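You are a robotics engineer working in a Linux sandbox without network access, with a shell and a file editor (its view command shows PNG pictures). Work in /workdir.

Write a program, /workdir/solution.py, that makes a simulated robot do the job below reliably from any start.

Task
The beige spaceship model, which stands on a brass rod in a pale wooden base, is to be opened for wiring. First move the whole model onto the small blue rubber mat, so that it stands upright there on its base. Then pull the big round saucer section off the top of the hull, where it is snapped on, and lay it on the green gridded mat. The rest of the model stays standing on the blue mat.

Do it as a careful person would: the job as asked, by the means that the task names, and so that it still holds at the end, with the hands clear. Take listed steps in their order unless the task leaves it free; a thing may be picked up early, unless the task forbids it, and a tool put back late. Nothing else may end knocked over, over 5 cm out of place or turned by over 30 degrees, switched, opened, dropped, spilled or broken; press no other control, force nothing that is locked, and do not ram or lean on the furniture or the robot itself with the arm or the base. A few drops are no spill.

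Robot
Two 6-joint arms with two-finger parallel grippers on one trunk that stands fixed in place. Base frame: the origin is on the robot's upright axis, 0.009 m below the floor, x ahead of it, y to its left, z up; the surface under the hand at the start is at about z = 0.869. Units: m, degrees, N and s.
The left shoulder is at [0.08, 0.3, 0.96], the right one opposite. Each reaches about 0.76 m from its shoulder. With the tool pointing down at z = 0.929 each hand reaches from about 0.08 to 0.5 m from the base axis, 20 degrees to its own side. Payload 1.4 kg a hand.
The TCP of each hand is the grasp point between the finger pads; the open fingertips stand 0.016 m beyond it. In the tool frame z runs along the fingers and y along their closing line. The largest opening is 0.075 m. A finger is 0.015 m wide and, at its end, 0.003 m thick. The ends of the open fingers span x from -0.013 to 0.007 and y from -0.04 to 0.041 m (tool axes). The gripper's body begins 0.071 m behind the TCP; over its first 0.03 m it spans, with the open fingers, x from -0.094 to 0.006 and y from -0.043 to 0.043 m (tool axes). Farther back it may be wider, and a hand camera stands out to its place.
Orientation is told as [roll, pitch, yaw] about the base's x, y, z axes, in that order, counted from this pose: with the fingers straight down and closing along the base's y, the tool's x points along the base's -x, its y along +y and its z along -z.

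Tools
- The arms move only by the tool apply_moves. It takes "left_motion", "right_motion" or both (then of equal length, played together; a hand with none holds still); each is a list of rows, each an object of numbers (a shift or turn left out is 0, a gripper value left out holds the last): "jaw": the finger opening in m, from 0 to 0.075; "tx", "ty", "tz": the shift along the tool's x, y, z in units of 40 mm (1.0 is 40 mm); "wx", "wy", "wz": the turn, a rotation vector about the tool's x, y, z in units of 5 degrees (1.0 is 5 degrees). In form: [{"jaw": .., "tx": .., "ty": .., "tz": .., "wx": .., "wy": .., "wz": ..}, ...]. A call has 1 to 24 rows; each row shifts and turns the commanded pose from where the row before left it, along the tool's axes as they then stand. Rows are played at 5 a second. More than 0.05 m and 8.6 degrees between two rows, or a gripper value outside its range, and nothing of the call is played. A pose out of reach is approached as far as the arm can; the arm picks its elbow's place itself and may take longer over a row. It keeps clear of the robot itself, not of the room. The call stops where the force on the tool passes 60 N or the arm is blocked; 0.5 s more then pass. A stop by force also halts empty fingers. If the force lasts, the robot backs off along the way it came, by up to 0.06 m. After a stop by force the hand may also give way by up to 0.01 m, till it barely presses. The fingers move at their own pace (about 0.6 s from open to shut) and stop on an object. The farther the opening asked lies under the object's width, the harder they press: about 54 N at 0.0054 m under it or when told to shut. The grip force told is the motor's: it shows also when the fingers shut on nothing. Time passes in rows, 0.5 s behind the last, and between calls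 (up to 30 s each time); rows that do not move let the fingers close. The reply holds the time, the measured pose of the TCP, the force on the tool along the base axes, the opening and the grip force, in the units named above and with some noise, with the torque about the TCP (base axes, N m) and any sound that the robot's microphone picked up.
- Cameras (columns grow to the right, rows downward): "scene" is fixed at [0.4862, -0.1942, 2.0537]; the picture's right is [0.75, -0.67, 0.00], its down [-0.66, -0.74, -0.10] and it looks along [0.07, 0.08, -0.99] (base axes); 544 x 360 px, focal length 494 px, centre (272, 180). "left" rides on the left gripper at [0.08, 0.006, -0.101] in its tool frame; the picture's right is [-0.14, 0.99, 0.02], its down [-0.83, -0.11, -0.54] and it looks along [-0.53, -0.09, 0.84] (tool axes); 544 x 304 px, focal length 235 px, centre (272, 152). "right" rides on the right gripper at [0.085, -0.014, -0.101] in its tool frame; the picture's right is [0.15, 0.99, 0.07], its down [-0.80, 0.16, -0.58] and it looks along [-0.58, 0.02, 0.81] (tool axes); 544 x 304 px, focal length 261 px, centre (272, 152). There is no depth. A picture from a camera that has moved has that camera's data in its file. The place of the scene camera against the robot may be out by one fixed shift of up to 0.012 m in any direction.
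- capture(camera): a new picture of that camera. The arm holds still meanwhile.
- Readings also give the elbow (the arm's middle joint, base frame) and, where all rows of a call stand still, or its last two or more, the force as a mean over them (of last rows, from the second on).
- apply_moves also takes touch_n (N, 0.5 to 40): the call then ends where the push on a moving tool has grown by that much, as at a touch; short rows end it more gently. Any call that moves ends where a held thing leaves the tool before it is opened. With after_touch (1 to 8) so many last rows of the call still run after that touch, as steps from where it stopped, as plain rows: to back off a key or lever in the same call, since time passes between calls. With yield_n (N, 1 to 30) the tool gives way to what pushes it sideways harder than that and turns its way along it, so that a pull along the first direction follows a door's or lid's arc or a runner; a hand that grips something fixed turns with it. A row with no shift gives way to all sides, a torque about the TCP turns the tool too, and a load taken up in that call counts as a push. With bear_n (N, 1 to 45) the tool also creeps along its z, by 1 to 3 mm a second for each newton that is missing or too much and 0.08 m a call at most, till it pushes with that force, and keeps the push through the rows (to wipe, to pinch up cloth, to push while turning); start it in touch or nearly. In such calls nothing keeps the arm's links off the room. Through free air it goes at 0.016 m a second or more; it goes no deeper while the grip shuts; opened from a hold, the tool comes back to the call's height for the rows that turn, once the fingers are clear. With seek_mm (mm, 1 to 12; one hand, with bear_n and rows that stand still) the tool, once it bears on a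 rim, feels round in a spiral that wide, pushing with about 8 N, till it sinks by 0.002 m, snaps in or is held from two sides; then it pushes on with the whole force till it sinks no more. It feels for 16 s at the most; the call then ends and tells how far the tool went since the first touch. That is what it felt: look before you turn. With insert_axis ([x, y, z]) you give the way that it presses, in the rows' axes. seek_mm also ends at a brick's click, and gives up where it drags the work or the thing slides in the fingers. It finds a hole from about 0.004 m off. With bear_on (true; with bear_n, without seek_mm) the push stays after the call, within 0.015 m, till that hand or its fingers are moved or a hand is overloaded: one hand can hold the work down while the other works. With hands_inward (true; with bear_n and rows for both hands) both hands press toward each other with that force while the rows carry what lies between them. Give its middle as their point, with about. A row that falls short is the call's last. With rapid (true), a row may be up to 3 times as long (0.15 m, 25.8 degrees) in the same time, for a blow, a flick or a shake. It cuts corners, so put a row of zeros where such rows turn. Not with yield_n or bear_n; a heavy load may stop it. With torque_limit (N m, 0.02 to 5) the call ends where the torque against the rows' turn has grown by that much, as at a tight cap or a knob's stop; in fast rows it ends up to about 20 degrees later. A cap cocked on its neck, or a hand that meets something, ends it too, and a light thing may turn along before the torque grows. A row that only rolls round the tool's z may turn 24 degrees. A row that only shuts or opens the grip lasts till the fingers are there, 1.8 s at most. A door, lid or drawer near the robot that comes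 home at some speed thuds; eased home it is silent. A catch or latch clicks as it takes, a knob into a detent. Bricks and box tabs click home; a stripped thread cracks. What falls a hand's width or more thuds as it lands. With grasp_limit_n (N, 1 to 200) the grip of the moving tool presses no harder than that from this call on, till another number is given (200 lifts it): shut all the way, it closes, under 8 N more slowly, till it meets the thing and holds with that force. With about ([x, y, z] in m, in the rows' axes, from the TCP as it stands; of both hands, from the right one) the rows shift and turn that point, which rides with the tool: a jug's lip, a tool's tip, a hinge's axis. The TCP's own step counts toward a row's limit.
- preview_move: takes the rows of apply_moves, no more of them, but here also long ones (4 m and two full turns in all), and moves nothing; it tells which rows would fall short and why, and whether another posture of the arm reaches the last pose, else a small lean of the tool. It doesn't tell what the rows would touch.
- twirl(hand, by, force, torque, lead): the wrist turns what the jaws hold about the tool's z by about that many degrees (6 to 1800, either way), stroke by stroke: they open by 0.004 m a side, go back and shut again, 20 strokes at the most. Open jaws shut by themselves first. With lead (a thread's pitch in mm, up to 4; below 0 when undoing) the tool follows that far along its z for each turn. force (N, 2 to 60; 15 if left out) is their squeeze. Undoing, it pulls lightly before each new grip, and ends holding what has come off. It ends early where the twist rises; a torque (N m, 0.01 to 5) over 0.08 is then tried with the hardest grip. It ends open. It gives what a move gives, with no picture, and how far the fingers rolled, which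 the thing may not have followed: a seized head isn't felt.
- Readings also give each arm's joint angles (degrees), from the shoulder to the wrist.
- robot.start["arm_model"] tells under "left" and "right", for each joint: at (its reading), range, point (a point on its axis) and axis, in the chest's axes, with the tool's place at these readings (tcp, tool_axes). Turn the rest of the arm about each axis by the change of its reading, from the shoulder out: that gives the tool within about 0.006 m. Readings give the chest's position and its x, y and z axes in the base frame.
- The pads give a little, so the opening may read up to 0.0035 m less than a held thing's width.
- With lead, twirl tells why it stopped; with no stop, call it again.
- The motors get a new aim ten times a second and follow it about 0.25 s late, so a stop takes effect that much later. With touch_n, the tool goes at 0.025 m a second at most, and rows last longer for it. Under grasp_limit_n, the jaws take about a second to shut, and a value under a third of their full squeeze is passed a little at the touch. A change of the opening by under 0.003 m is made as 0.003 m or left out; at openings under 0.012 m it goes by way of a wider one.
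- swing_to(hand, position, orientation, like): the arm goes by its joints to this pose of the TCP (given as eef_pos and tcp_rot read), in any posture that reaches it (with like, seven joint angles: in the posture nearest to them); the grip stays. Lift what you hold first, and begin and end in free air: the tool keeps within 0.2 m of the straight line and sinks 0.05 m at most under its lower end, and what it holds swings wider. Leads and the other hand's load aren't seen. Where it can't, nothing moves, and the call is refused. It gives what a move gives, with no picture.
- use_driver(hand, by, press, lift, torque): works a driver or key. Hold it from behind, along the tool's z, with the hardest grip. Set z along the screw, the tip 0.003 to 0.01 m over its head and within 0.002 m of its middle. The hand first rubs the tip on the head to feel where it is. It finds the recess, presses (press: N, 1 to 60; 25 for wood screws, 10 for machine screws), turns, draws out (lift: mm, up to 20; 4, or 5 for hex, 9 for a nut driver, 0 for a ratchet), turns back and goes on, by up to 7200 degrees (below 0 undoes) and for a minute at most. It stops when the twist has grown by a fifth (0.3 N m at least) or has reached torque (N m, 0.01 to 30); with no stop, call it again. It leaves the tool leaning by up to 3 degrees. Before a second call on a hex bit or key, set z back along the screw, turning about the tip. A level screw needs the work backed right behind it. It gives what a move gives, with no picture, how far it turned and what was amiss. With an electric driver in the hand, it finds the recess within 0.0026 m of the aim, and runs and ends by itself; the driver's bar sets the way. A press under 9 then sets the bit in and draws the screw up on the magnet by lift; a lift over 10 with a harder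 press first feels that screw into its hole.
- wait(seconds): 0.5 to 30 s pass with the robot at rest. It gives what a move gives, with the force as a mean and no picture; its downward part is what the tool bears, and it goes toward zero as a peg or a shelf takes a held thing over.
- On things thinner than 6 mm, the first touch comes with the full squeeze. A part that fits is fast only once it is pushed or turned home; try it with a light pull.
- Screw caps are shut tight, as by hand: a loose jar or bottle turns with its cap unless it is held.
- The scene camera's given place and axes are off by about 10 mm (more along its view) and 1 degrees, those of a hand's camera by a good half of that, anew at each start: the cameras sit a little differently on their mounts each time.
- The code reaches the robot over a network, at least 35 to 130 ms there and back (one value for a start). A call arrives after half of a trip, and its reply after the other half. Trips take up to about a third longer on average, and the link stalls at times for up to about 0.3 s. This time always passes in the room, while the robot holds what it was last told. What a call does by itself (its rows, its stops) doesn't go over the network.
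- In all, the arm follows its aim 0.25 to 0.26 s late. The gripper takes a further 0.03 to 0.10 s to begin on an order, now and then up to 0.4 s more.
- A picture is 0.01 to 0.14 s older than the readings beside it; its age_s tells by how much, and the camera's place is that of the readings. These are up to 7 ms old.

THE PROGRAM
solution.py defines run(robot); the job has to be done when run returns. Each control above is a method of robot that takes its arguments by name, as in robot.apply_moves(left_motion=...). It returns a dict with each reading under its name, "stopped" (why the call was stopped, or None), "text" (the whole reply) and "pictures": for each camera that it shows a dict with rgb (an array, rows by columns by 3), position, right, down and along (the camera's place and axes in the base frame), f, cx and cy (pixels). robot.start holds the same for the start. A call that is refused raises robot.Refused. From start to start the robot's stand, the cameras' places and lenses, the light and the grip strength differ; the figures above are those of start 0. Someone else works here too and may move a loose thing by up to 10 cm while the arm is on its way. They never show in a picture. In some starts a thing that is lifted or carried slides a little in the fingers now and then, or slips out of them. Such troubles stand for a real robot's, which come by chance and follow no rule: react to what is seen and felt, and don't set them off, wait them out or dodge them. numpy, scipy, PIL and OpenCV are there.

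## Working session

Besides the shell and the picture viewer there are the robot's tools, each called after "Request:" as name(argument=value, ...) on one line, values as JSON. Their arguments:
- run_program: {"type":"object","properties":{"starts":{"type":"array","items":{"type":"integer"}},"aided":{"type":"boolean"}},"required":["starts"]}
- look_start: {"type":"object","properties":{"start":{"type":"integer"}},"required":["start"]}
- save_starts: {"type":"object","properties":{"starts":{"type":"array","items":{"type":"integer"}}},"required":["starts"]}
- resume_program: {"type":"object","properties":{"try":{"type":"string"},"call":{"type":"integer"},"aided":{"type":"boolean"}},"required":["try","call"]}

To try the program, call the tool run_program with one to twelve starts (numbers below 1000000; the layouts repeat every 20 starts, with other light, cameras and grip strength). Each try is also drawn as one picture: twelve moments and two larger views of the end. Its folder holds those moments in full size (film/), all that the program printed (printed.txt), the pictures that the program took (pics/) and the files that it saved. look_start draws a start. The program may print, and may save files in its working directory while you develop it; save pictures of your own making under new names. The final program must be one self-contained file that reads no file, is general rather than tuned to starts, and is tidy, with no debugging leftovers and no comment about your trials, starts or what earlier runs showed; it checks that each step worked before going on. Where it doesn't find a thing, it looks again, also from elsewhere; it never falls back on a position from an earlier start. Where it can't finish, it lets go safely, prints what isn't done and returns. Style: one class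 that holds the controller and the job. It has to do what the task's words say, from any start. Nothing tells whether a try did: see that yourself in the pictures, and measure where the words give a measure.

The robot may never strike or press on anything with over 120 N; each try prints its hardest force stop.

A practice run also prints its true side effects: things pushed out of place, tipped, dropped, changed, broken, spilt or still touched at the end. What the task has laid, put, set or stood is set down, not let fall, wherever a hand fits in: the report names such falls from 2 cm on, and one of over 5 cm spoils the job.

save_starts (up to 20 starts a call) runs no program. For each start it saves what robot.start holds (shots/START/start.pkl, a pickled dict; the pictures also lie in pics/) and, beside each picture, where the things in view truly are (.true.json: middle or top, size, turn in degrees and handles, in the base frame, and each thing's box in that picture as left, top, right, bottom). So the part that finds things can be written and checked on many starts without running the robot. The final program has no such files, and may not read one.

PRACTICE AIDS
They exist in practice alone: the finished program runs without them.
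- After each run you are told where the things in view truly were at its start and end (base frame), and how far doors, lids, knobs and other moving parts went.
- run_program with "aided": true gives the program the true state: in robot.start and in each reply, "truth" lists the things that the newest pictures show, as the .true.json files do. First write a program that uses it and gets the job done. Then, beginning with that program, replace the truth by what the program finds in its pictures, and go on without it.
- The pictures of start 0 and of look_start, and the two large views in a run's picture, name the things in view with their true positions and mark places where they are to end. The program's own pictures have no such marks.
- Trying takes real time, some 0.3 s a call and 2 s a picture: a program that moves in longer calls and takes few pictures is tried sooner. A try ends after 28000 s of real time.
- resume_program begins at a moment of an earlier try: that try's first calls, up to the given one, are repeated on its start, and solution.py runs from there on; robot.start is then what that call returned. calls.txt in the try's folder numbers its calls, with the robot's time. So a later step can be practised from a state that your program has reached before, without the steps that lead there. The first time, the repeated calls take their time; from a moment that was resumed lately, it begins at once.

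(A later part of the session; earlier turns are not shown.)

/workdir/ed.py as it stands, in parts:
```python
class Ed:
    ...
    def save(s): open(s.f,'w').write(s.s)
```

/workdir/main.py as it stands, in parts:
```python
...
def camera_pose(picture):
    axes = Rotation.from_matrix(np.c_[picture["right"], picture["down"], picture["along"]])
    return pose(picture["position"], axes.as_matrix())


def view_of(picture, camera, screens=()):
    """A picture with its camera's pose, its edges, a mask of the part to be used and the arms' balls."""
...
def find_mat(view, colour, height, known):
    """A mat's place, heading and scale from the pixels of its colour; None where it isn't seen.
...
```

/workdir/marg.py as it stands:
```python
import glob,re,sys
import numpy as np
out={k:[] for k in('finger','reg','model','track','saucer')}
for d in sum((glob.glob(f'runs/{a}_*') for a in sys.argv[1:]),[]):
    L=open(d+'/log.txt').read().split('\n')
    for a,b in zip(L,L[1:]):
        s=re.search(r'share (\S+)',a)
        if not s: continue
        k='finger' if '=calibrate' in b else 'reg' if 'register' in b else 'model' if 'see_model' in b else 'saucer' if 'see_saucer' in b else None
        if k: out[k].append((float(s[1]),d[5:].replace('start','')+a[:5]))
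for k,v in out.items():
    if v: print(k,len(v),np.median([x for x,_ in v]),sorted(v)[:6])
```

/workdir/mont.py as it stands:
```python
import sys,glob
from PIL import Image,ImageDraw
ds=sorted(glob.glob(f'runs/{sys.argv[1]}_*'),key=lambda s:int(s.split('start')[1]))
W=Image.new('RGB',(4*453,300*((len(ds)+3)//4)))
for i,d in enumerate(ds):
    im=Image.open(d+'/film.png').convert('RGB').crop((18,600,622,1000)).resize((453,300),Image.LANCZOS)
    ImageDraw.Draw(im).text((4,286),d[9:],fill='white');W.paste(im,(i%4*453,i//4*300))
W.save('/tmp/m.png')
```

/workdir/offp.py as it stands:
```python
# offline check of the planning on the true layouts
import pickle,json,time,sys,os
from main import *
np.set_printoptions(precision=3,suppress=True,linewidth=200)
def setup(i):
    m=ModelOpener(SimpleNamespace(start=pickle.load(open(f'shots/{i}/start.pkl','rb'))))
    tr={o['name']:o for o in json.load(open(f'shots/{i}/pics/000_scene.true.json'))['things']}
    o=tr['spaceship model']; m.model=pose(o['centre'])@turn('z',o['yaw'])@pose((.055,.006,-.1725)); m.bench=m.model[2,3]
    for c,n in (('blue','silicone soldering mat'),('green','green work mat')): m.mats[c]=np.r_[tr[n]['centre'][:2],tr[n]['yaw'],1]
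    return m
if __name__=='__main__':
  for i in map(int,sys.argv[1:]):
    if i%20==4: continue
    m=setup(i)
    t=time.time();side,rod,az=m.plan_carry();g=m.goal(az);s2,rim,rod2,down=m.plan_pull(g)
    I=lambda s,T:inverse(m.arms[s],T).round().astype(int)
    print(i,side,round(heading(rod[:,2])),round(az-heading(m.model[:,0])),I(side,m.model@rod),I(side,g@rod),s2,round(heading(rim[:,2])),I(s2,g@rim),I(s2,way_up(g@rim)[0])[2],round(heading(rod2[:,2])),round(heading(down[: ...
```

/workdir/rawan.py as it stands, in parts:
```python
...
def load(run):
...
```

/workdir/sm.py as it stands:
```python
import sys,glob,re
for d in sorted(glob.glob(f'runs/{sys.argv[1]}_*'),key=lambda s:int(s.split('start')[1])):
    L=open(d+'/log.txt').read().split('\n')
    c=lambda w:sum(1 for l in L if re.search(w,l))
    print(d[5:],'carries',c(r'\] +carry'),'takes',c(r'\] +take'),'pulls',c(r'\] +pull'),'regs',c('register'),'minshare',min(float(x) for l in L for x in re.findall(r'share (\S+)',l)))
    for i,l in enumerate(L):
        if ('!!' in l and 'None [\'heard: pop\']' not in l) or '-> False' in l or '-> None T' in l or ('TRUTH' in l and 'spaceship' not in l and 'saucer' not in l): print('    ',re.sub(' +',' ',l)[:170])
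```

Request:
run_program(starts=[8707,108,137,155,37,15])

```text
start 8707: the program ran to its end; ended at 207 s after 138 calls; force stops 0; side effects: none; picture: runs/036_start8707/film.png
truly, at the start (base frame, m): spaceship model middle [0.749, -0.131, 1.028], turned -86.0 degrees; soldering mat top [0.521, -0.02, 0.859], turned -80.0 degrees; green work mat middle [0.477, -0.394, 0.857], turned -86.0 degrees; soft dusting brush middle [0.587, 0.397, 0.859], turned -116.0 degrees; red paint brush middle [0.669, 0.411, 0.859], turned -92.0 degrees; silicone soldering mat middle [0.521, -0.02, 0.858], turned -86.0 degrees; wiring note middle [0.743, -0.367, 0.856], its own corners [[0.637, -0.311, 0.856], [0.649, -0.44, 0.856], [0.848, -0.423, 0.856], [0.837, -0.293, 0.856]], 100% lying open; sanding block middle [0.608, 0.597, 0.87], turned -86.0 degrees; ribbed paint test plate middle [0.763, 0.441, 0.858], turned -128.0 degrees; black lead middle [0.725, -0.521, 0.859]; red lead middle [0.729, -0.531, 0.859]; red clip lead middle [0.793, -0.461, 0.857]; hull cover middle [0.718, 0.595, 0.86], turned -86.0 degrees; long crocodile clip middle [0.762, -0.564, 0.858], turned -89.0 degrees; wooden stirring stick middle [0.84, 0.374, 0.856], turned -21.0 degrees
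truly, at the end (base frame, m): spaceship model middle [0.485, -0.011, 1.033], turned -46.0 degrees; saucer section middle [0.482, -0.396, 0.881], turned -74.0 degrees; green work mat middle [0.477, -0.394, 0.857], turned -86.0 degrees; sanding block middle [0.608, 0.597, 0.87], turned -86.0 degrees
truly, parts that move: fine current knob turns from 0 (shut) to 300 (open) degrees: 0 at the start, 0 to 0 on the way, 0 at the end; current knob turns from 0 (shut) to 300 (open) degrees: 150 at the start, 150 to 150 on the way, 150 at the end; fine voltage knob turns from 0 (shut) to 300 (open) degrees: 0 at the start, 0 to 0 on the way, 0 at the end; power button slides from 0 (shut) to 4 (open) mm: -0 at the start, -0 to -0 on the way, -0 at the end; voltage knob turns from 0 (shut) to 300 (open) degrees: 0 at the start, 0 to 0 on the way, 0 at the end; clamp lever turns from 0 (shut) to 42 (open) degrees: -0 at the start, -0 to -0 on the way, -0 at the end
Done.
time 206.9

start 108: the program ran to its end; ended at 286 s after 185 calls; force stops 0; side effects: none; picture: runs/036_start108/film.png
truly, at the start (base frame, m): spaceship model middle [0.731, -0.108, 1.038], turned -92.0 degrees; soldering mat top [0.515, 0.027, 0.868], turned -86.0 degrees; green work mat middle [0.431, -0.34, 0.867], turned -92.0 degrees; silicone soldering mat middle [0.515, 0.027, 0.867], turned -92.0 degrees; wiring note middle [0.699, -0.341, 0.865], its own corners [[0.6, -0.274, 0.865], [0.598, -0.404, 0.865], [0.798, -0.408, 0.865], [0.8, -0.278, 0.865]], 100% lying open; black lead middle [0.665, -0.493, 0.868]; red lead middle [0.671, -0.5, 0.868]
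truly, at the end (base frame, m): spaceship model middle [0.495, 0.058, 1.042], turned -53.0 degrees; saucer section middle [0.429, -0.355, 0.891], turned -67.0 degrees; green work mat middle [0.431, -0.34, 0.867], turned -92.0 degrees; strip of masking tape middle [0.433, 0.153, 1.213], turned -53.0 degrees
truly, parts that move: clamp lever turns from 0 (shut) to 42 (open) degrees: -0 at the start, -0 to -0 on the way, -0 at the end; fine current knob turns from 0 (shut) to 300 (open) degrees: 0 at the start, 0 to 0 on the way, 0 at the end; current knob turns from 0 (shut) to 300 (open) degrees: 150 at the start, 150 to 150 on the way, 150 at the end; fine voltage knob turns from 0 (shut) to 300 (open) degrees: 0 at the start, 0 to 0 on the way, 0 at the end; voltage knob turns from 0 (shut) to 300 (open) degrees: 0 at the start, 0 to 0 on the way, 0 at the end
Done.
time 285.6

start 137: the program ran to its end; ended at 212 s after 124 calls; force stops 0; side effects: none; picture: runs/036_start137/film.png
truly, at the start (base frame, m): spaceship model middle [0.745, -0.131, 1.031], turned -96.0 degrees; soldering mat top [0.54, 0.02, 0.861], turned -90.0 degrees; green work mat middle [0.429, -0.34, 0.86], turned -96.0 degrees; wiring note middle [0.696, -0.361, 0.858], its own corners [[0.603, -0.287, 0.858], [0.59, -0.416, 0.858], [0.79, -0.435, 0.858], [0.802, -0.306, 0.858]], 100% lying open; silicone soldering mat middle [0.54, 0.02, 0.861], turned -96.0 degrees; black lead middle [0.651, -0.509, 0.862]; red lead middle [0.657, -0.517, 0.862]; long crocodile clip middle [0.666, -0.521, 0.86], turned -88.0 degrees; long clip jaw middle [0.666, -0.533, 0.865], turned to -0.0 degrees (shut 0.0, open 22.0)
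truly, at the end (base frame, m): spaceship model middle [0.519, 0.05, 1.036], turned -55.0 degrees; saucer section middle [0.43, -0.345, 0.884], turned -67.0 degrees; green work mat middle [0.429, -0.34, 0.86], turned -96.0 degrees; black lead middle [0.651, -0.509, 0.862]; red lead middle [0.657, -0.517, 0.862]; barrel plug middle [0.607, -0.733, 0.864], turned -161.0 degrees; long clip jaw middle [0.666, -0.533, 0.865], turned to -0.0 degrees (shut 0.0, open 22.0); long crocodile clip middle [0.666, -0.521, 0.86], turned -88.0 degrees
truly, parts that move: long clip jaw turns from 0 (shut) to 22 (open) degrees: -0 at the start, -0 to -0 on the way, -0 at the end; clamp lever turns from 0 (shut) to 42 (open) degrees: -0 at the start, -0 to -0 on the way, -0 at the end; fine current knob turns from 0 (shut) to 300 (open) degrees: 0 at the start, 0 to 0 on the way, 0 at the end; current knob turns from 0 (shut) to 300 (open) degrees: 150 at the start, 150 to 150 on the way, 150 at the end; fine voltage knob turns from 0 (shut) to 300 (open) degrees: 0 at the start, 0 to 0 on the way, 0 at the end; voltage knob turns from 0 (shut) to 300 (open) degrees: 0 at the start, 0 to 0 on the way, 0 at the end
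Done.
time 212.1

start 155: the program ran to its end; ended at 206 s after 129 calls; force stops 0; side effects: none; picture: runs/036_start155/film.png
truly, at the start (base frame, m): spaceship model middle [0.735, -0.141, 1.03], turned -87.0 degrees; soldering mat top [0.507, -0.028, 0.86], turned -81.0 degrees; green work mat middle [0.459, -0.401, 0.859], turned -87.0 degrees; soft dusting brush middle [0.572, 0.395, 0.861], turned -64.0 degrees; silicone soldering mat middle [0.507, -0.028, 0.859], turned -87.0 degrees; wiring note middle [0.726, -0.376, 0.857], its own corners [[0.621, -0.319, 0.857], [0.631, -0.449, 0.857], [0.831, -0.434, 0.857], [0.821, -0.304, 0.857]], 100% lying open; sanding block middle [0.601, 0.589, 0.872], turned -87.0 degrees; black lead middle [0.707, -0.53, 0.861]; red lead middle [0.71, -0.541, 0.861]; red clip lead middle [0.787, -0.503, 0.861]
truly, at the end (base frame, m): spaceship model middle [0.482, 0.001, 1.034], turned -46.0 degrees; saucer section middle [0.461, -0.406, 0.883], turned -72.0 degrees; green work mat middle [0.459, -0.401, 0.859], turned -87.0 degrees
truly, parts that move: clamp lever turns from 0 (shut) to 42 (open) degrees: -0 at the start, -0 to -0 on the way, -0 at the end; fine current knob turns from 0 (shut) to 300 (open) degrees: 0 at the start, 0 to 0 on the way, 0 at the end; current knob turns from 0 (shut) to 300 (open) degrees: 150 at the start, 150 to 150 on the way, 150 at the end; fine voltage knob turns from 0 (shut) to 300 (open) degrees: 0 at the start, 0 to 0 on the way, 0 at the end; voltage knob turns from 0 (shut) to 300 (open) degrees: 0 at the start, 0 to 0 on the way, 0 at the end
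Done.
time 206.2

start 37: the program ran to its end; ended at 189 s after 115 calls; force stops 0; side effects: none; picture: runs/036_start37/film.png
truly, at the start (base frame, m): spaceship model middle [0.745, -0.131, 1.031], turned -96.0 degrees; soldering mat top [0.54, 0.02, 0.861], turned -90.0 degrees; green work mat middle [0.429, -0.34, 0.86], turned -96.0 degrees; wiring note middle [0.696, -0.361, 0.858], its own corners [[0.603, -0.287, 0.858], [0.59, -0.416, 0.858], [0.79, -0.435, 0.858], [0.802, -0.306, 0.858]], 100% lying open; silicone soldering mat middle [0.54, 0.02, 0.861], turned -96.0 degrees; black lead middle [0.651, -0.509, 0.862]; red lead middle [0.657, -0.517, 0.862]; red clip lead middle [0.723, -0.464, 0.86]
truly, at the end (base frame, m): spaceship model middle [0.52, 0.052, 1.036], turned -56.0 degrees; saucer section middle [0.432, -0.353, 0.884], turned -67.0 degrees; green work mat middle [0.429, -0.34, 0.86], turned -96.0 degrees; black lead middle [0.651, -0.509, 0.862]; red lead middle [0.657, -0.517, 0.862]; barrel plug middle [0.607, -0.733, 0.864], turned -161.0 degrees
truly, parts that move: clamp lever turns from 0 (shut) to 42 (open) degrees: -0 at the start, -0 to -0 on the way, -0 at the end; fine current knob turns from 0 (shut) to 300 (open) degrees: 0 at the start, 0 to 0 on the way, 0 at the end; current knob turns from 0 (shut) to 300 (open) degrees: 150 at the start, 150 to 150 on the way, 150 at the end; fine voltage knob turns from 0 (shut) to 300 (open) degrees: 0 at the start, 0 to 0 on the way, 0 at the end; voltage knob turns from 0 (shut) to 300 (open) degrees: 0 at the start, 0 to 0 on the way, 0 at the end
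Done.
time 188.6

start 15: the program ran to its end; ended at 215 s after 130 calls; force stops 0; side effects: none; picture: runs/036_start15/film.png
truly, at the start (base frame, m): spaceship model middle [0.735, -0.141, 1.03], turned -87.0 degrees; soldering mat top [0.507, -0.028, 0.86], turned -81.0 degrees; green work mat middle [0.459, -0.401, 0.859], turned -87.0 degrees; soft dusting brush middle [0.572, 0.395, 0.861], turned -64.0 degrees; red paint brush middle [0.598, 0.421, 0.861], turned -63.0 degrees; silicone soldering mat middle [0.507, -0.028, 0.859], turned -87.0 degrees; wiring note middle [0.726, -0.376, 0.857], its own corners [[0.621, -0.319, 0.857], [0.631, -0.449, 0.857], [0.831, -0.434, 0.857], [0.821, -0.304, 0.857]], 100% lying open; sanding block middle [0.601, 0.589, 0.872], turned -87.0 degrees; black lead middle [0.707, -0.53, 0.861]; red lead middle [0.71, -0.541, 0.861]; long crocodile clip middle [0.723, -0.592, 0.86], turned -118.0 degrees; long clip jaw middle [0.717, -0.604, 0.864], turned to -0.0 degrees (shut 0.0, open 22.0)
truly, at the end (base frame, m): spaceship model middle [0.481, 0.0, 1.034], turned -46.0 degrees; saucer section middle [0.47, -0.412, 0.883], turned -72.0 degrees; green work mat middle [0.46, -0.401, 0.859], turned -87.0 degrees
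truly, parts that move: long clip jaw turns from 0 (shut) to 22 (open) degrees: -0 at the start, -0 to -0 on the way, -0 at the end; clamp lever turns from 0 (shut) to 42 (open) degrees: -0 at the start, -0 to -0 on the way, -0 at the end
Done.
time 215.2
```

```bash
cd /workdir; python3 sm.py 036; python3 marg.py 036; grep -c search runs/036_*/log.txt; python3 mont.py 036
```

```text
036_start15 carries 1 takes 3 pulls 1 regs 15 minshare 0.0
     [117] see_saucer ns -> False T[ 0.478 -0.395 0.885][0. 0. 0.]
     [126] see_saucer ns -> False T[ 0.478 -0.395 0.885][0. 0. 0.]
     [127] see_saucer ns -> False T[ 0.478 -0.395 0.885][0. 0. 0.]
036_start37 carries 1 takes 3 pulls 1 regs 14 minshare 0.19
     [106] see_saucer ns -> False T[ 0.44 -0.35 0.886][0. 0. 0.]
036_start108 carries 3 takes 5 pulls 1 regs 24 minshare 0.17
     [ 36] =lift -> False 
036_start137 carries 1 takes 3 pulls 1 regs 14 minshare 0.0
     [111] see_saucer ns -> False T[ 0.435 -0.342 0.886][0. 0. 0.]
     [120] see_saucer ns -> False T[ 0.435 -0.342 0.886][0. 0. 0.]
     [121] see_saucer ns -> False T[ 0.435 -0.342 0.886][0. 0. 0.]
036_start155 carries 1 takes 3 pulls 1 regs 17 minshare 0.16
036_start8707 carries 1 takes 3 pulls 1 regs 18 minshare 0.23
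finger 12 0.84 [(0.61, '036_8707[  6]'), (0.64, '036_15[  6]'), (0.77, '036_137[  6]'), (0.78, '036_15[  3]'), (0.81, '036_8707[  3]'), (0.84, '036_155[  3]')]
reg 102 0.755 [(0.6, '036_37[ 66]'), (0.6, '036_37[ 71]'), (0.63, '036_137[ 66]'), (0.63, '036_37[ 74]'), (0.65, '036_137[ 70]'), (0.66, '036_137[ 74]')]
model 104 0.79 [(0.7, '036_37[115]'), (0.72, '036_108[ 97]'), (0.72, '036_108[102]'), (0.72, '036_108[107]'), (0.75, '036_108[ 92]'), (0.75, '036_15[ 29]')]
saucer 16 0.81 [(0.0, '036_15[126]'), (0.04, '036_15[127]'), (0.19, '036_37[106]'), (0.36, '036_15[117]'), (0.45, '036_137[120]'), (0.45, '036_137[121]')]
runs/036_start108/log.txt:1
runs/036_start137/log.txt:1
runs/036_start15/log.txt:1
runs/036_start155/log.txt:1
runs/036_start37/log.txt:1
runs/036_start8707/log.txt:1
```

View /tmp/m.png

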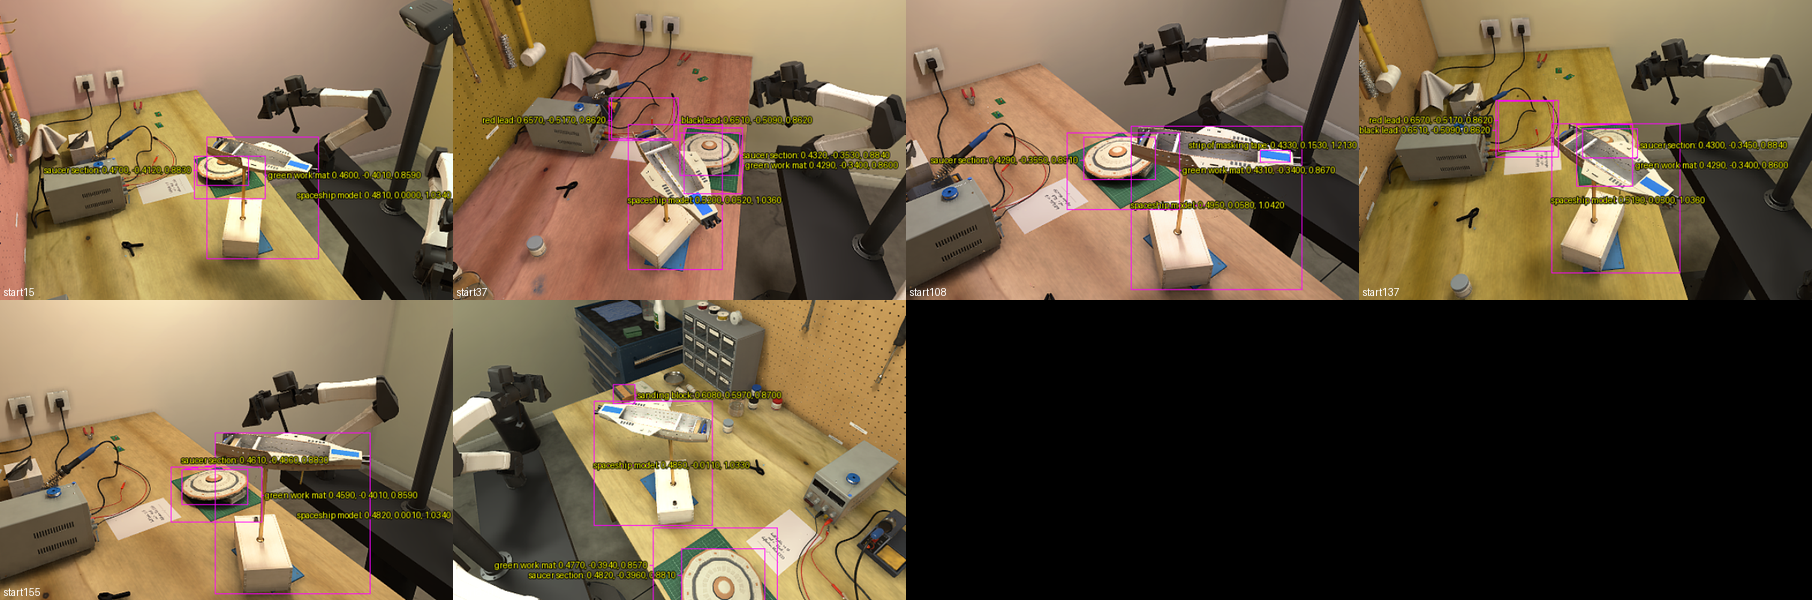

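```bash
cd /workdir && grep -E "see_mat blue|see_model|track|register|set_down|carry" runs/036_start8707/log.txt | sed 's/  */ /g' | cut -c1-200 | head -70
```

```text
[ 7] see_model scene ns -> True T[ 0.769 -0.179 0.862][ 0. 0. -85.8] bench 0.8620 
[ 7] see_mat blue ns -> True [ 0.517 -0.034 94.878 1.01 ]
[ 9] see_model scene ns -> True T[ 0.769 -0.179 0.862][ 0. 0. -85.8] bench 0.8620 
[ 10] register left -> H[-0.174 -0.211 0.209]az51 dip18.0 T[ 0.767 -0.186 0.86 ][ 0. 0. -85.8] bench 0.8600 dq[-0. -0. -0. -0.1 -0.2 -1.1] sh[-0. 1. 2.]
[ 13] see_model scene ns -> True T[ 0.767 -0.186 0.86 ][ 0. 0. -85.8] bench 0.8600 
[ 14] register right -> H[ 0.024 -0.218 0.195]az94 dip19.7 T[ 0.766 -0.185 0.86 ][ 0. 0. -85.8] bench 0.8602 dq[-0.2 0.1 0.1 1.2 0.8 4.9] sh[ 7. -1. -1.]
[ 15] see_model scene ns -> True T[ 0.766 -0.185 0.86 ][ 0. 0. -85.8] bench 0.8602 
[ 15] see_mat blue ns -> True [ 0.514 -0.04 94.878 1.01 ]
[ 15] plan_carry -> (right,H[0.005 0.011 0.202]az70 dip-0.0,-45.761) 
[ 17] see_model scene ns -> True T[ 0.766 -0.185 0.86 ][ 0. 0. -85.8] bench 0.8602 
[ 18] register right -> H[-0.032 -0.102 0.206]az71 dip1.1 T[ 0.766 -0.186 0.859][ 0. 0. -85.8] bench 0.8591 dq[-0.4 -0.1 0.1 1.7 0.2 4.8] sh[ 9. -2. 1.]
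[ 21] see_model scene ns -> True T[ 0.766 -0.186 0.859][ 0. 0. -85.8] bench 0.8591 
[ 22] register right -> H[-0.035 -0.101 0.208]az70 dip0.6 T[ 0.766 -0.186 0.858][ 0. 0. -85.8] bench 0.8587 dq[-0.4 -0.1 0.1 1.9 0.2 4.8] sh[11. -1. 2.]
[ 25] see_model scene ns -> True T[ 0.766 -0.186 0.858][ 0. 0. -85.8] bench 0.8587 
[ 26] register right -> H[-0.016 -0.034 0.203]az70 dip-0.3 T[ 0.766 -0.185 0.858][ 0. 0. -85.8] bench 0.8588 dq[-0.2 -0.2 0.2 1.8 0.2 4.8] sh[13. -0. 2.]
[ 30] see_model scene ns -> True T[ 0.766 -0.185 0.858][ 0. 0. -85.8] bench 0.8588 
[ 31] register right -> H[0.003 0.014 0.204]az70 dip-0.5 T[ 0.766 -0.185 0.858][ 0. 0. -85.8] bench 0.8588 dq[-0. -0.3 0.3 1.7 0.3 4.9] sh[15. -0. 2.]
[ 35] see_model scene ns -> True T[ 0.766 -0.185 0.859][ 0. 0. -85.8] bench 0.8588 
[ 36] register right -> H[0.005 0.012 0.193]az71 dip0.2 T[ 0.766 -0.185 0.859][ 0. 0. -85.8] bench 0.8589 dq[ 0. -0.3 0.3 1.6 0.2 4.9] sh[15. 0. 1.]
[ 40] see_model scene ns -> True T[ 0.766 -0.185 0.859][ 0. 0. -85.8] bench 0.8589 
[ 41] register right -> H[0.005 0.011 0.199]az71 dip-0.1 T[ 0.766 -0.185 0.859][ 0. 0. -85.8] bench 0.8590 dq[ 0. -0.3 0.3 1.6 0.1 4.9] sh[15. -0. 1.]
[ 42] carry right -45.761
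[ 50] see_mat blue ns -> True [ 0.514 -0.039 94.878 1.01 ]
[ 50] track right H[0.006 0.011 0.201]az70 dip0.2 -> H[0.005 0.011 0.202]az70 dip0.1 T[ 0.768 -0.182 0.887][ 0.9 1. -86.2] bench 0.8590 
[ 53] see_mat blue ns -> True [ 0.514 -0.039 94.878 1.01 ]
[ 53] track right H[0.005 0.011 0.202]az70 dip0.1 -> H[0.004 0.011 0.203]az71 dip-0.1 T[ 0.726 -0.162 0.886][ -0.6 0.2 -79.5] bench 0.8590 
[ 55] see_mat blue ns -> True [ 0.514 -0.039 94.878 1.01 ]
[ 55] track right H[0.004 0.011 0.203]az71 dip-0.1 -> H[0.003 0.011 0.203]az71 dip-0.2 T[ 0.687 -0.139 0.887][ -0.5 0.1 -73.1] bench 0.8590 
[ 57] see_mat blue ns -> True [ 0.514 -0.039 94.878 1.01 ]
[ 57] track right H[0.003 0.011 0.203]az71 dip-0.2 -> H[0.003 0.011 0.203]az71 dip-0.2 T[ 0.647 -0.118 0.888][ -0.5 0.1 -66.2] bench 0.8590 
[ 59] see_mat blue ns -> True [ 0.514 -0.039 94.878 1.01 ]
[ 59] track right H[0.003 0.011 0.203]az71 dip-0.2 -> H[0.004 0.011 0.202]az71 dip-0.2 T[ 0.609 -0.095 0.889][ -0.2 0. -59.4] bench 0.8590 
[ 61] see_mat blue ns -> True [ 0.514 -0.039 94.878 1.01 ]
[ 61] track right H[0.004 0.011 0.202]az71 dip-0.2 -> H[0.005 0.012 0.202]az71 dip-0.2 T[ 0.571 -0.071 0.89 ][ -0. 0.1 -52.4] bench 0.8590 
[ 63] see_mat blue ns -> True [ 0.514 -0.039 94.878 1.01 ]
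[ 63] track right H[0.005 0.012 0.202]az71 dip-0.2 -> H[0.005 0.012 0.202]az70 dip-0.3 T[ 0.53 -0.049 0.89 ][ -0.3 0.2 -45.7] bench 0.8590 
[ 65] =carry -> H[0.005 0.012 0.202]az70 dip-0.3 
[ 65] set_down right H[0.005 0.012 0.202]az70 dip-0.3
[ 67] see_mat blue ns -> True [ 0.514 -0.039 94.878 1.01 ]
[ 67] track right H[0.005 0.012 0.202]az70 dip-0.3 -> H[0.006 0.012 0.201]az70 dip-0.1 T[ 0.531 -0.048 0.861][ -0.4 0. -45.5] bench 0.8590 
[ 67] =set_down -> None 
[ 72] see_model scene ns -> True T[ 0.532 -0.046 0.863][ 0. 0. -45.4] bench 0.8590 
[ 72] see_mat blue ns -> True [ 0.514 -0.039 94.878 1.01 ]
[ 76] see_model scene ns -> True T[ 0.532 -0.045 0.862][ 0. 0. -45.2] bench 0.8590 
[ 77] register left -> H[-0.065 -0.088 0.204]az49 dip0.2 T[ 0.532 -0.044 0.862][ 0. 0. -45.2] bench 0.8587 dq[-0.3 -0.1 -0.1 0.2 -1. -1.3] sh[ 0. -1. 2.]
[ 80] see_model scene ns -> True T[ 0.532 -0.044 0.861][ 0. 0. -45.2] bench 0.8587 
[ 81] register left -> H[-0.068 -0.086 0.207]az49 dip0.4 T[ 0.532 -0.044 0.861][ 0. 0. -45.2] bench 0.8584 dq[-0.2 -0. -0.1 0.3 -1.1 -1.2] sh[1. 1. 3.]
[ 83] see_model scene ns -> True T[ 0.532 -0.043 0.861][ 0. 0. -45.1] bench 0.8584 
[ 84] register left -> H[-0.027 -0.03 0.205]az49 dip0.4 T[ 0.532 -0.043 0.861][ 0. 0. -45.1] bench 0.8582 dq[-0.2 0. -0.1 0.3 -1.3 -1.2] sh[1. 3. 4.]
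[ 87] see_model scene ns -> True T[ 0.532 -0.044 0.861][ 0. 0. -45.2] bench 0.8582 
[ 88] register left -> H[0.013 0.013 0.203]az50 dip-0.9 T[ 0.532 -0.044 0.861][ 0. 0. -45.2] bench 0.8584 dq[-0.3 0.1 -0.1 0.1 -1.4 -1.4] sh[5. 3. 4.]
[ 91] see_model scene ns -> True T[ 0.532 -0.044 0.861][ 0. 0. -45.2] bench 0.8584 
[ 92] register left -> H[0.011 0.013 0.202]az51 dip-0.7 T[ 0.532 -0.044 0.861][ 0. 0. -45.2] bench 0.8585 dq[-0.4 0.1 -0.1 0. -1.4 -1.6] sh[7. 4. 4.]
[ 96] see_model scene ns -> True T[ 0.532 -0.044 0.861][ 0. 0. -45.2] bench 0.8585 
[ 97] register left -> H[0.008 0.008 0.195]az50 dip-0.4 T[ 0.532 -0.044 0.861][ 0. 0. -45.2] bench 0.8587 dq[-0.4 0.1 -0.1 -0.1 -1.4 -1.7] sh[8. 4. 3.]
[100] register right -> H[ 0.081 -0.173 0.366]az80 dip1.0 T[ 0.532 -0.044 0.861][ 0. 0. -45.2] bench 0.8585 dq[ 0. -0.1 0.4 1.4 0.3 4.8] sh[18. 3. 3.]
[103] register right -> H[ 0.08 -0.173 0.37 ]az81 dip1.0 T[ 0.532 -0.044 0.861][ 0. 0. -45.2] bench 0.8584 dq[-0. -0. 0.4 1.4 0.2 4.8] sh[21. 6. 4.]
[105] register right -> H[ 0.093 -0.111 0.365]az81 dip2.0 T[ 0.532 -0.044 0.861][ 0. 0. -45.2] bench 0.8583 dq[-0. -0. 0.4 1.5 0.2 4.8] sh[22. 7. 4.]
[108] register right -> H[ 0.101 -0.063 0.366]az80 dip0.9 T[ 0.532 -0.044 0.861][ 0. 0. -45.2] bench 0.8582 dq[-0. -0. 0.4 1.5 0.2 4.8] sh[22. 7. 4.]
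[138] see_model scene ns -> True T[ 0.532 -0.043 0.862][ 0. 0. -46.] bench 0.8582 
[138] see_mat blue ns -> True [ 0.521 -0.017 95.081 1.01 ]
```

```bash
cd /workdir && grep -vE "fit |see_mat|travel|register|see_model" runs/036_start108/log.txt | sed 's/  */ /g' | cut -c1-190 | sed -n 20,135p
```

```text
[ 14] survey (model,saucer,blue mat,green mat)
[ 15] =survey -> None 
[ 15] move_model
[ 15] plan_carry -> (right,H[0.004 0.011 0.202]az75 dip-0.0,-53.051) 
[ 15] park left (T[ 0.64 -0.072 0.864][ 0. 0. -73.1],T[0.54 0.019 0.867][ 0. 0. -53.1])
[ 15] =park -> True 
[ 15] take right H[0.004 0.011 0.202]az75 dip-0.0 rod
[ 15] approach right H[0.004 0.011 0.202]az75 dip-0.0 0.034
[ 19] set_jaw right 0.034 -> True err[-1. -3. 2.][ 0.3 -0.1 -0. ] F[-3.9 -2.6 -0.6] w0.034 g0.1
[ 20] move right H[ 0.638 -0.132 1.063]az-18 dip-0.0 0.012 -> True err[ 0. -2. 2.][ 0. 0.2 -0.1] F[-4.2 -2.5 -0.2] w0.034 g0.1
[ 20] settle right 0.004 -> True err[ 0. -2. 2.][ 0. 0.2 -0.1] F[-4.2 -2.5 -0.2] w0.034 g0.1
[ 23] move right H[ 0.704 -0.153 1.063]az-18 dip-0.0 0.012 -> True err[-2. 1. 5.][ 0.1 -0.3 -0.1] F[-6.1 -2. -1.8] w0.034 g0.0
[ 24] settle right 0.004 -> True err[-1. 1. 0.][-0.1 0.1 -0.1] F[-5.8 -1.5 -1.2] w0.034 g0.2
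[ 27] move right H[ 0.752 -0.169 1.063]az-18 dip-0.0 0.012 -> True err[-0. 1. 2.][ 0. -0.4 -0.2] F[-9.1 -2.7 -1.3] w0.034 g0.0
[ 29] settle right 0.002 -> True err[ 0. -0. -1.][-0. 0.5 0. ] F[-6.1 -2.8 -0.5] w0.034 g0.1
[ 31] =approach -> True 
[ 32] set_jaw right 0.000 50 -> True err[ 0. -0. -1.][-0.6 0.6 0.1] F[2.9 1.6 1.7] w0.0087 g43.3
[ 32] =take -> True 
[ 32] carry right -53.051
[ 32] lift right
[ 33] bear right 5.000 -> True err[ 0. -1. 2.][-0.3 0.2 0. ] F[ 9. 3.8 -2. ] w0.0087 g43.6
[ 34] bear right 6.000 -> True err[ 1. -1. 1.][-0.4 0.1 0. ] F[-9.7 -2.2 -4.7] w0.0087 g43.5
[ 35] bear right 7.000 -> True err[ 1. -0. 5.][ 0.2 -0.9 0.2] F[ 7.9 2.8 -4.4] w0.0087 g43.0
[ 36] bear right 8.000 -> True err[ 3. 1. 14.][ 1.3 -3.3 0.3] F[ 8. 2.1 -5. ] w0.01 g2.0
[ 36] =lift -> False 
[ 37] track right H[0.005 0.014 0.202]az75 dip0.2 -> H[0.005 0.014 0.216]az75 dip-2.8 T[ 0.745 -0.161 0.863][ 0.3 0.6 -92.7] bench 0.8612 
[ 37] =carry -> H[0.005 0.014 0.216]az75 dip-2.8 
[ 37] set_down right H[0.005 0.014 0.216]az75 dip-2.8
[ 37] =set_down -> None 
[ 37] let_go right H[0.004 0.011 0.202]az75 dip-0.0
[ 38] bear right 0.000 -> True err[ 2. -0. 24.][ 0.8 -4.1 0.2] F[0.9 0.5 1.2] w0.0087 g42.8
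[ 39] set_jaw right 0.034 24 -> True err[ 0. 0. 13.][ 0.2 -1.5 0.1] F[ 0.2 -0.4 -0.1] w0.0337 g0.0
[ 40] move right H[ 0.756 -0.165 1.066]az-18 dip-0.0 0.008 -> True err[-1. 1. 6.][-0.2 -0.5 0.2] F[-8.4 -2.3 -1.6] w0.0337 g0.1
[ 41] settle right 0.005 -> True err[-0. 1. 2.][-0. 0.1 0.1] F[-7.8 -2.6 -0.8] w0.0337 g0.2
[ 42] move right H[ 0.641 -0.129 1.066]az-18 dip-0.0 0.015 -> True err[ 4. -1. -12.][-0.5 1.5 -0.1] F[ 5.6 1.4 -0.7] w0.0337 g0.0
[ 43] set_jaw right 0.075 -> True err[ 4. -1. -13.][-0.6 1.6 -0.1] F[-0.4 0. -0.5] w0.075 g0.0
[ 43] =let_go -> None 
[ 43] =move_model -> None 
[ 43] survey (model,saucer,blue mat,green mat)
[ 44] =survey -> None 
[ 44] move_model
[ 44] plan_carry -> (right,H[0.005 0.011 0.202]az70 dip-0.0,-51.574) 
[ 44] park left (T[ 0.639 -0.065 0.864][ 0. 0. -71.6],T[0.54 0.019 0.866][ 0. 0. -51.6])
[ 44] =park -> True 
[ 44] take right H[0.005 0.011 0.202]az70 dip-0.0 rod
[ 44] approach right H[0.005 0.011 0.202]az70 dip-0.0 0.034
[ 48] set_jaw right 0.034 -> True err[-1. -2. 3.][ 0.4 -0.2 -0.2] F[-4.6 -3.4 -0.8] w0.034 g0.1
[ 49] move right H[ 0.636 -0.111 1.063]az-22 dip-0.0 0.012 -> True err[-1. -1. 3.][ 0.4 -0.3 -0.3] F[-4.8 -3.5 -0.3] w0.034 g0.0
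[ 49] settle right 0.004 -> True err[-1. -1. 3.][ 0.4 -0.3 -0.3] F[-4.8 -3.5 -0.3] w0.034 g0.0
[ 52] move right H[ 0.701 -0.136 1.063]az-22 dip-0.0 0.012 -> True err[-2. 2. 5.][ 0.5 -0.8 -0.1] F[-7.3 -2.1 0. ] w0.034 g0.1
[ 53] settle right 0.004 -> True err[-1. 0. 1.][ 0.2 -0.2 -0.1] F[-7. -2.7 -0.5] w0.034 g0.0
[ 56] move right H[ 0.748 -0.155 1.063]az-22 dip-0.0 0.012 -> True err[-0. 0. 2.][ 0.1 -0.1 -0.2] F[-7.6 -2.5 -0.8] w0.034 g0.0
[ 56] settle right 0.002 -> True err[-0. 0. 2.][ 0.1 -0.1 -0.2] F[-7.6 -2.5 -0.8] w0.034 g0.0
[ 58] =approach -> True 
[ 59] set_jaw right 0.000 50 -> True err[1. 0. 1.][-0.6 0.4 0.4] F[-13.9 -3.4 0.6] w0.0087 g42.1
[ 59] =take -> True 
[ 59] carry right -51.574
[ 59] lift right
[ 60] bear right 5.000 -> True err[1. 0. 4.][-0.4 -0. 0.4] F[ 5.7 3.2 -1.7] w0.0087 g42.3
[ 61] bear right 6.000 -> True err[1. 1. 3.][-0.5 0. 0.3] F[-6.2 -1.4 -4.7] w0.0087 g42.2
[ 62] bear right 7.000 -> True err[2. 0. 6.][ 0.1 -1. 0.3] F[-12.2 -5.5 -8.4] w0.0087 g42.1
[ 63] bear right 8.000 -> True err[2. 1. 9.][ 0.7 -2. 0.2] F[-9.4 -3.1 -9.2] w0.0087 g42.1
[ 64] bear right 9.000 -> True err[ 3. 0. 13.][ 1.2 -2.9 0.2] F[ -8.3 -2.9 -10.1] w0.0087 g42.3
[ 65] move right H[ 0.749 -0.155 1.088]az-22 dip-0.1 0.006 7.500 -> True err[ 0. 0. 19.][ 1.1 -2.7 -0. ] F[-6.5 -2.7 -6.5] w0.0087 g42.2
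[ 66] settle right 0.005 -> True err[ 1. -0. 2.][ 0.3 -0.5 -0.1] F[-12.4 -4.8 -7.9] w0.0087 g41.7
[ 66] =lift -> True 
[ 67] track right H[0.006 0.013 0.203]az70 dip0.1 -> H[0.006 0.011 0.206]az70 dip-0.2 T[ 0.741 -0.146 0.883][ 0.5 1. -92.2] bench 0.8612 
[ 68] move right H[ 0.717 -0.124 1.097]az-15 dip-0.2 0.012 -> True err[ 2. -4. -1.][ 0.3 -0.2 -0.3] F[17.8 7.2 -2.6] w0.0078 g46.1
[ 68] settle right 0.005 -> True err[ 2. -4. -1.][ 0.3 -0.2 -0.3] F[17.8 7.2 -2.6] w0.0078 g46.1
[ 69] track right H[0.006 0.011 0.206]az70 dip-0.2 -> H[0.007 0.017 0.215]az71 dip-2.8 T[ 0.693 -0.119 0.882][ -2.3 1.1 -86.5] bench 0.8612 
[ 70] move right H[ 0.678 -0.092 1.106]az-8 dip-2.8 0.012 -> True err[ 1. -3. 17.][ 1.4 -2.9 -0.1] F[ 7.7 3.4 -0.3] w0.0087 g42.9
[ 72] settle right 0.005 -> True err[-0. -2. 16.][ 1.1 -2.6 -0. ] F[1.2 0.6 0.1] w0.0087 g42.8
[ 73] track right H[0.007 0.017 0.215]az71 dip-2.8 -> H[0.001 0.015 0.254]az87 dip-9.2 T[ 0.646 -0.085 0.87 ][ -3.9 1.2 -94.9] bench 0.8612 
[ 73] =carry -> H[0.001 0.015 0.254]az87 dip-9.2 
[ 73] set_down right H[0.001 0.015 0.254]az87 dip-9.2
[ 74] move right H[ 0.661 -0.087 1.118]az-8 dip-9.2 0.004 0.000 -> True err[ 4. -5. -0.][ 0.7 -0. -0.6] F[3.9 1. 1.3] w0.0087 g42.6
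[ 75] track right H[0.001 0.015 0.254]az87 dip-9.2 -> H[0.001 0.016 0.253]az87 dip-9.6 T[ 0.648 -0.086 0.864][ -0.4 0.8 -95.3] bench 0.8612 
[ 75] =set_down -> None 
[ 75] let_go right H[0.005 0.011 0.202]az70 dip-0.0
[ 76] set_jaw right 0.034 24 -> True err[ 3. -2. -0.][ 0.4 -0. -0.5] F[2.9 1.7 0.8] w0.0337 g0.0
[ 77] move right H[ 0.658 -0.092 1.066]az-25 dip-0.0 0.008 -> True err[-0. -4. 4.][-0. -0.3 -0.1] F[-5.4 -4.4 -0.4] w0.0337 g0.0
[ 78] settle right 0.005 -> True err[ 1. -0. 1.][ 0. 0. -0.] F[-5.1 -4. -0.7] w0.0337 g0.1
[ 79] move right H[ 0.55 -0.041 1.066]az-25 dip-0.0 0.015 -> True err[ 4. 4. -10.][-0.8 1. 0.1] F[ 3.9 3.9 -0.6] w0.0337 g0.1
[ 80] set_jaw right 0.075 -> True err[ 5. 4. -10.][-0.8 1.1 -0. ] F[ 0.1 -0.5 -1.1] w0.075 g0.2
[ 80] =let_go -> None 
[ 80] =move_model -> None 
[ 80] survey (model,saucer,blue mat,green mat)
[ 81] =survey -> None 
[ 81] move_model
[ 81] plan_carry -> (left,H[0.008 0.01 0.202]az60 dip-0.0,-54.757) 
[ 81] park right (T[ 0.593 -0.035 0.865][ 0. 0. -74.8],T[0.54 0.018 0.866][ 0. 0. -54.8])
[ 82] =park -> True 
[ 82] take left H[0.008 0.01 0.202]az60 dip-0.0 rod
[ 82] approach left H[0.008 0.01 0.202]az60 dip-0.0 0.034
[ 86] set_jaw left 0.034 -> True err[-1. 3. -2.][0.4 0.4 0.3] F[-2.9 1.7 -0.1] w0.034 g0.1
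[ 87] move left H[ 0.557 -0.03 1.066]az-35 dip-0.0 0.012 -> True err[-1. 4. 3.][-0.6 -0.4 0.2] F[-3.5 3.5 -0.5] w0.034 g0.1
[ 88] settle left 0.004 -> True err[-0. 1. -1.][0.1 0. 0. ] F[-3.8 3.1 -1.3] w0.034 g0.0
[ 91] move left H[ 0.614 -0.07 1.066]az-35 dip-0.0 0.012 -> True err[-1. -1. 2.][ 0.1 0.1 -0.2] F[-5.2 4.2 0.2] w0.034 g0.0
[ 91] settle left 0.004 -> True err[-1. -1. 2.][ 0.1 0.1 -0.2] F[-5.2 4.2 0.2] w0.034 g0.0
[ 94] move left H[ 0.654 -0.098 1.067]az-35 dip-0.0 0.012 -> True err[-1. -2. 3.][-0.2 -0. -0.3] F[-6.2 4.4 -0.8] w0.034 g0.1
[ 96] settle left 0.002 -> True err[-0. -0. 0.][ 0.2 0.1 -0. ] F[-3.2 2.2 0.2] w0.034 g0.0
[ 99] move left H[ 0.654 -0.099 1.067]az-34 dip-0.0 0.012 -> True err[ 1. -2. -2.][ 0.2 -0. 0.2] F[ 2.7 -1.3 1. ] w0.034 g0.1
[101] settle left 0.002 -> True err[ 1. -0. -11.][0.7 0.8 0.1] F[ 2.5 -2.3 -1. ] w0.034 g0.0
[104] move left H[ 0.654 -0.099 1.067]az-34 dip-0.0 0.012 -> True err[ 1. -2. -10.][0.6 0.4 0. ] F[ 3.2 -2.7 -1.6] w0.034 g0.0
[106] settle left 0.002 -> True err[-1. -0. -2.][0.4 0.2 0. ] F[ 3.3 -2.4 -0.6] w0.034 g0.1
[108] =approach -> True 
[109] set_jaw left 0.000 50 -> True err[-0. 1. 0.][-1.1 0.8 0.3] F[ 2.2 -2.1 0.2] w0.0088 g50.6
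[109] =take -> True 
[109] carry left -54.757
[109] lift left
[110] bear left 5.000 -> True err[-0. 1. 4.][-1.3 0.4 0.2] F[ 0.2 -0.1 -5. ] w0.0088 g50.8
[111] bear left 6.000 -> True err[-0. 1. 4.][-1.3 0.3 0.3] F[ 1.1 -0.9 -5.4] w0.0088 g50.8
[112] bear left 7.000 -> True err[1. 1. 7.][-1. -0.7 0.1] F[ 0.7 -0.9 -7.9] w0.0088 g50.7
[113] bear left 8.000 -> True err[ 0. 1. 15.][-1.5 -2. 0.2] F[ 3.3 -2.1 -8.6] w0.0088 g50.7
[114] move left H[ 0.653 -0.1 1.091]az-34 dip-0.2 0.006 6.500 -> True err[-0. 1. 1.][-0.4 -0.4 0.2] F[-1.3 0.3 -8.9] w0.0088 g50.9
[114] settle left 0.005 -> True err[-0. 1. 1.][-0.4 -0.4 0.2] F[-1.3 0.3 -8.9] w0.0088 g50.9
```

```bash
cd /workdir && ls runs/036_start8707/pics | head -20; grep -A22 "#### 7 " runs/036_start8707/raw.txt | cut -c1-200; sed -n 1,60p offm.py
```

```text
000_left.json
000_left.png
000_right.json
000_right.png
000_scene.json
000_scene.png
004_left.json
004_left.png
008_right.json
008_right.png
009_scene.json
009_scene.png
012_scene.json
012_scene.png
013_left.json
013_left.png
017_scene.json
017_scene.png
018_right.json
018_right.png
#### 7 capture {'camera': 'scene'} 
taken
#### 8 apply_moves {'left_motion': [{'tx': -0.155, 'ty': -0.276, 'tz': 0.091, 'wx': 0.395, 'wy': -0.01, 'wz': 0.143}, {'tx': -0.294, 'ty': -0.563, 'tz': 0.184, 'wx': 0.776, 'wy': -0.02, 'wz': 0.281}, 
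time: 23.1
left_eef_pos: [0.5444, -0.0283, 1.0649]
left_tcp_rot: [-0.1, -72.0, -34.1]
left_ft_force: [-4.4, 3.8, -1.9]
left_torque: [0.01, 0.02, -0.04]
left_grip_width: 0.0749
left_grasp_force: 0.1
left_joint angles: [34.1, 22.1, 0.0, 87.0, -1.1, 89.9, 0.0]
left_elbow: [0.159, 0.2331, 1.2049]
right_eef_pos: [0.2513, -0.5261, 1.0406]
right_tcp_rot: [-0.2, -69.7, -49.5]
right_ft_force: [2.0, -0.8, 2.7]
right_torque: [0.05, 0.07, 0.0]
right_grip_width: 0.0749
right_grasp_force: 0.0
right_joint angles: [-49.8, -44.7, 0.0, 144.5, 10.5, 89.9, -0.1]
right_elbow: [-0.0469, -0.1729, 1.1479]
left joints allow a turn about the tool's z of: [120.0, -120.0]
chest position: [-0.0, -0.0, 0.9598]
chest axes: [[1.0, 0.0, 0.0], [0.0, 1.0, 0.0], [0.0, 0.0, 1.0]]
# planning robustness when a thing was moved
from offp import *
from multiprocessing import Pool
def job(a):
    i,what,ang=a
    m=setup(i);d=0.085*np.array([np.cos(np.radians(ang)),np.sin(np.radians(ang))])
    if what=='model': m.model[:2,3]+=d
    else: m.mats[what][:2]+=d
    t=time.time()
    try:
        side,rod,az=m.plan_carry();s2=m.plan_pull(m.goal(az))[0]
        return f'{side[0]}{s2[0]}{az-heading(m.model[:,0]):3.0f}'
    except RuntimeError: return ' --- '
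if __name__=='__main__':
  with Pool(4) as p:
    for i in map(int,sys.argv[1:]):
        for what in ('model','blue','green'):
            print(i,what.ljust(5),*p.map(job,[(i,what,a) for a in range(0,360,45)]),flush=True)
```

Request:
save_starts(starts=[8707])

```text
shots/8707: start.pkl, pics/000_scene.true.json, pics/000_right.true.json, pics/000_left.true.json
```

```bash
cd /workdir && cat > /tmp/mt.py <<'EOF'
import sys,json; sys.path.insert(0,'/workdir')
from main import *
from PIL import Image
d=sys.argv[1]
outs=[]
for n in sys.argv[2:]:
    p=json.load(open(f'{d}/pics/{n}_scene.json')); p['rgb']=np.array(Image.open(f'{d}/pics/{n}_scene.png').convert('RGB'))
    v=view_of(p,camera_pose(p))
    red, green, blue = np.log(cv2.GaussianBlur(v.rgb, (0, 0), 0.7) + 0.02).transpose(2, 0, 1)
    m=np.clip(np.min((blue - red - 0.2, green - red - 0.05, blue - green),axis=0)/0.05,-1,1)
    print(find_mat(v,'blue',0.862,None))
    outs.append(np.hstack([p['rgb'],np.dstack([((m+1)*127).astype(np.uint8)]*3)]))
Image.fromarray(np.vstack(outs)).resize((1632,540*len(outs))).save('/tmp/m.png')
EOF
python3 /tmp/mt.py runs/036_start8707 009 019
```

```text
[ 5.18776942e-01 -3.02017320e-02  9.48564533e+01  1.01477187e+00]
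None
```

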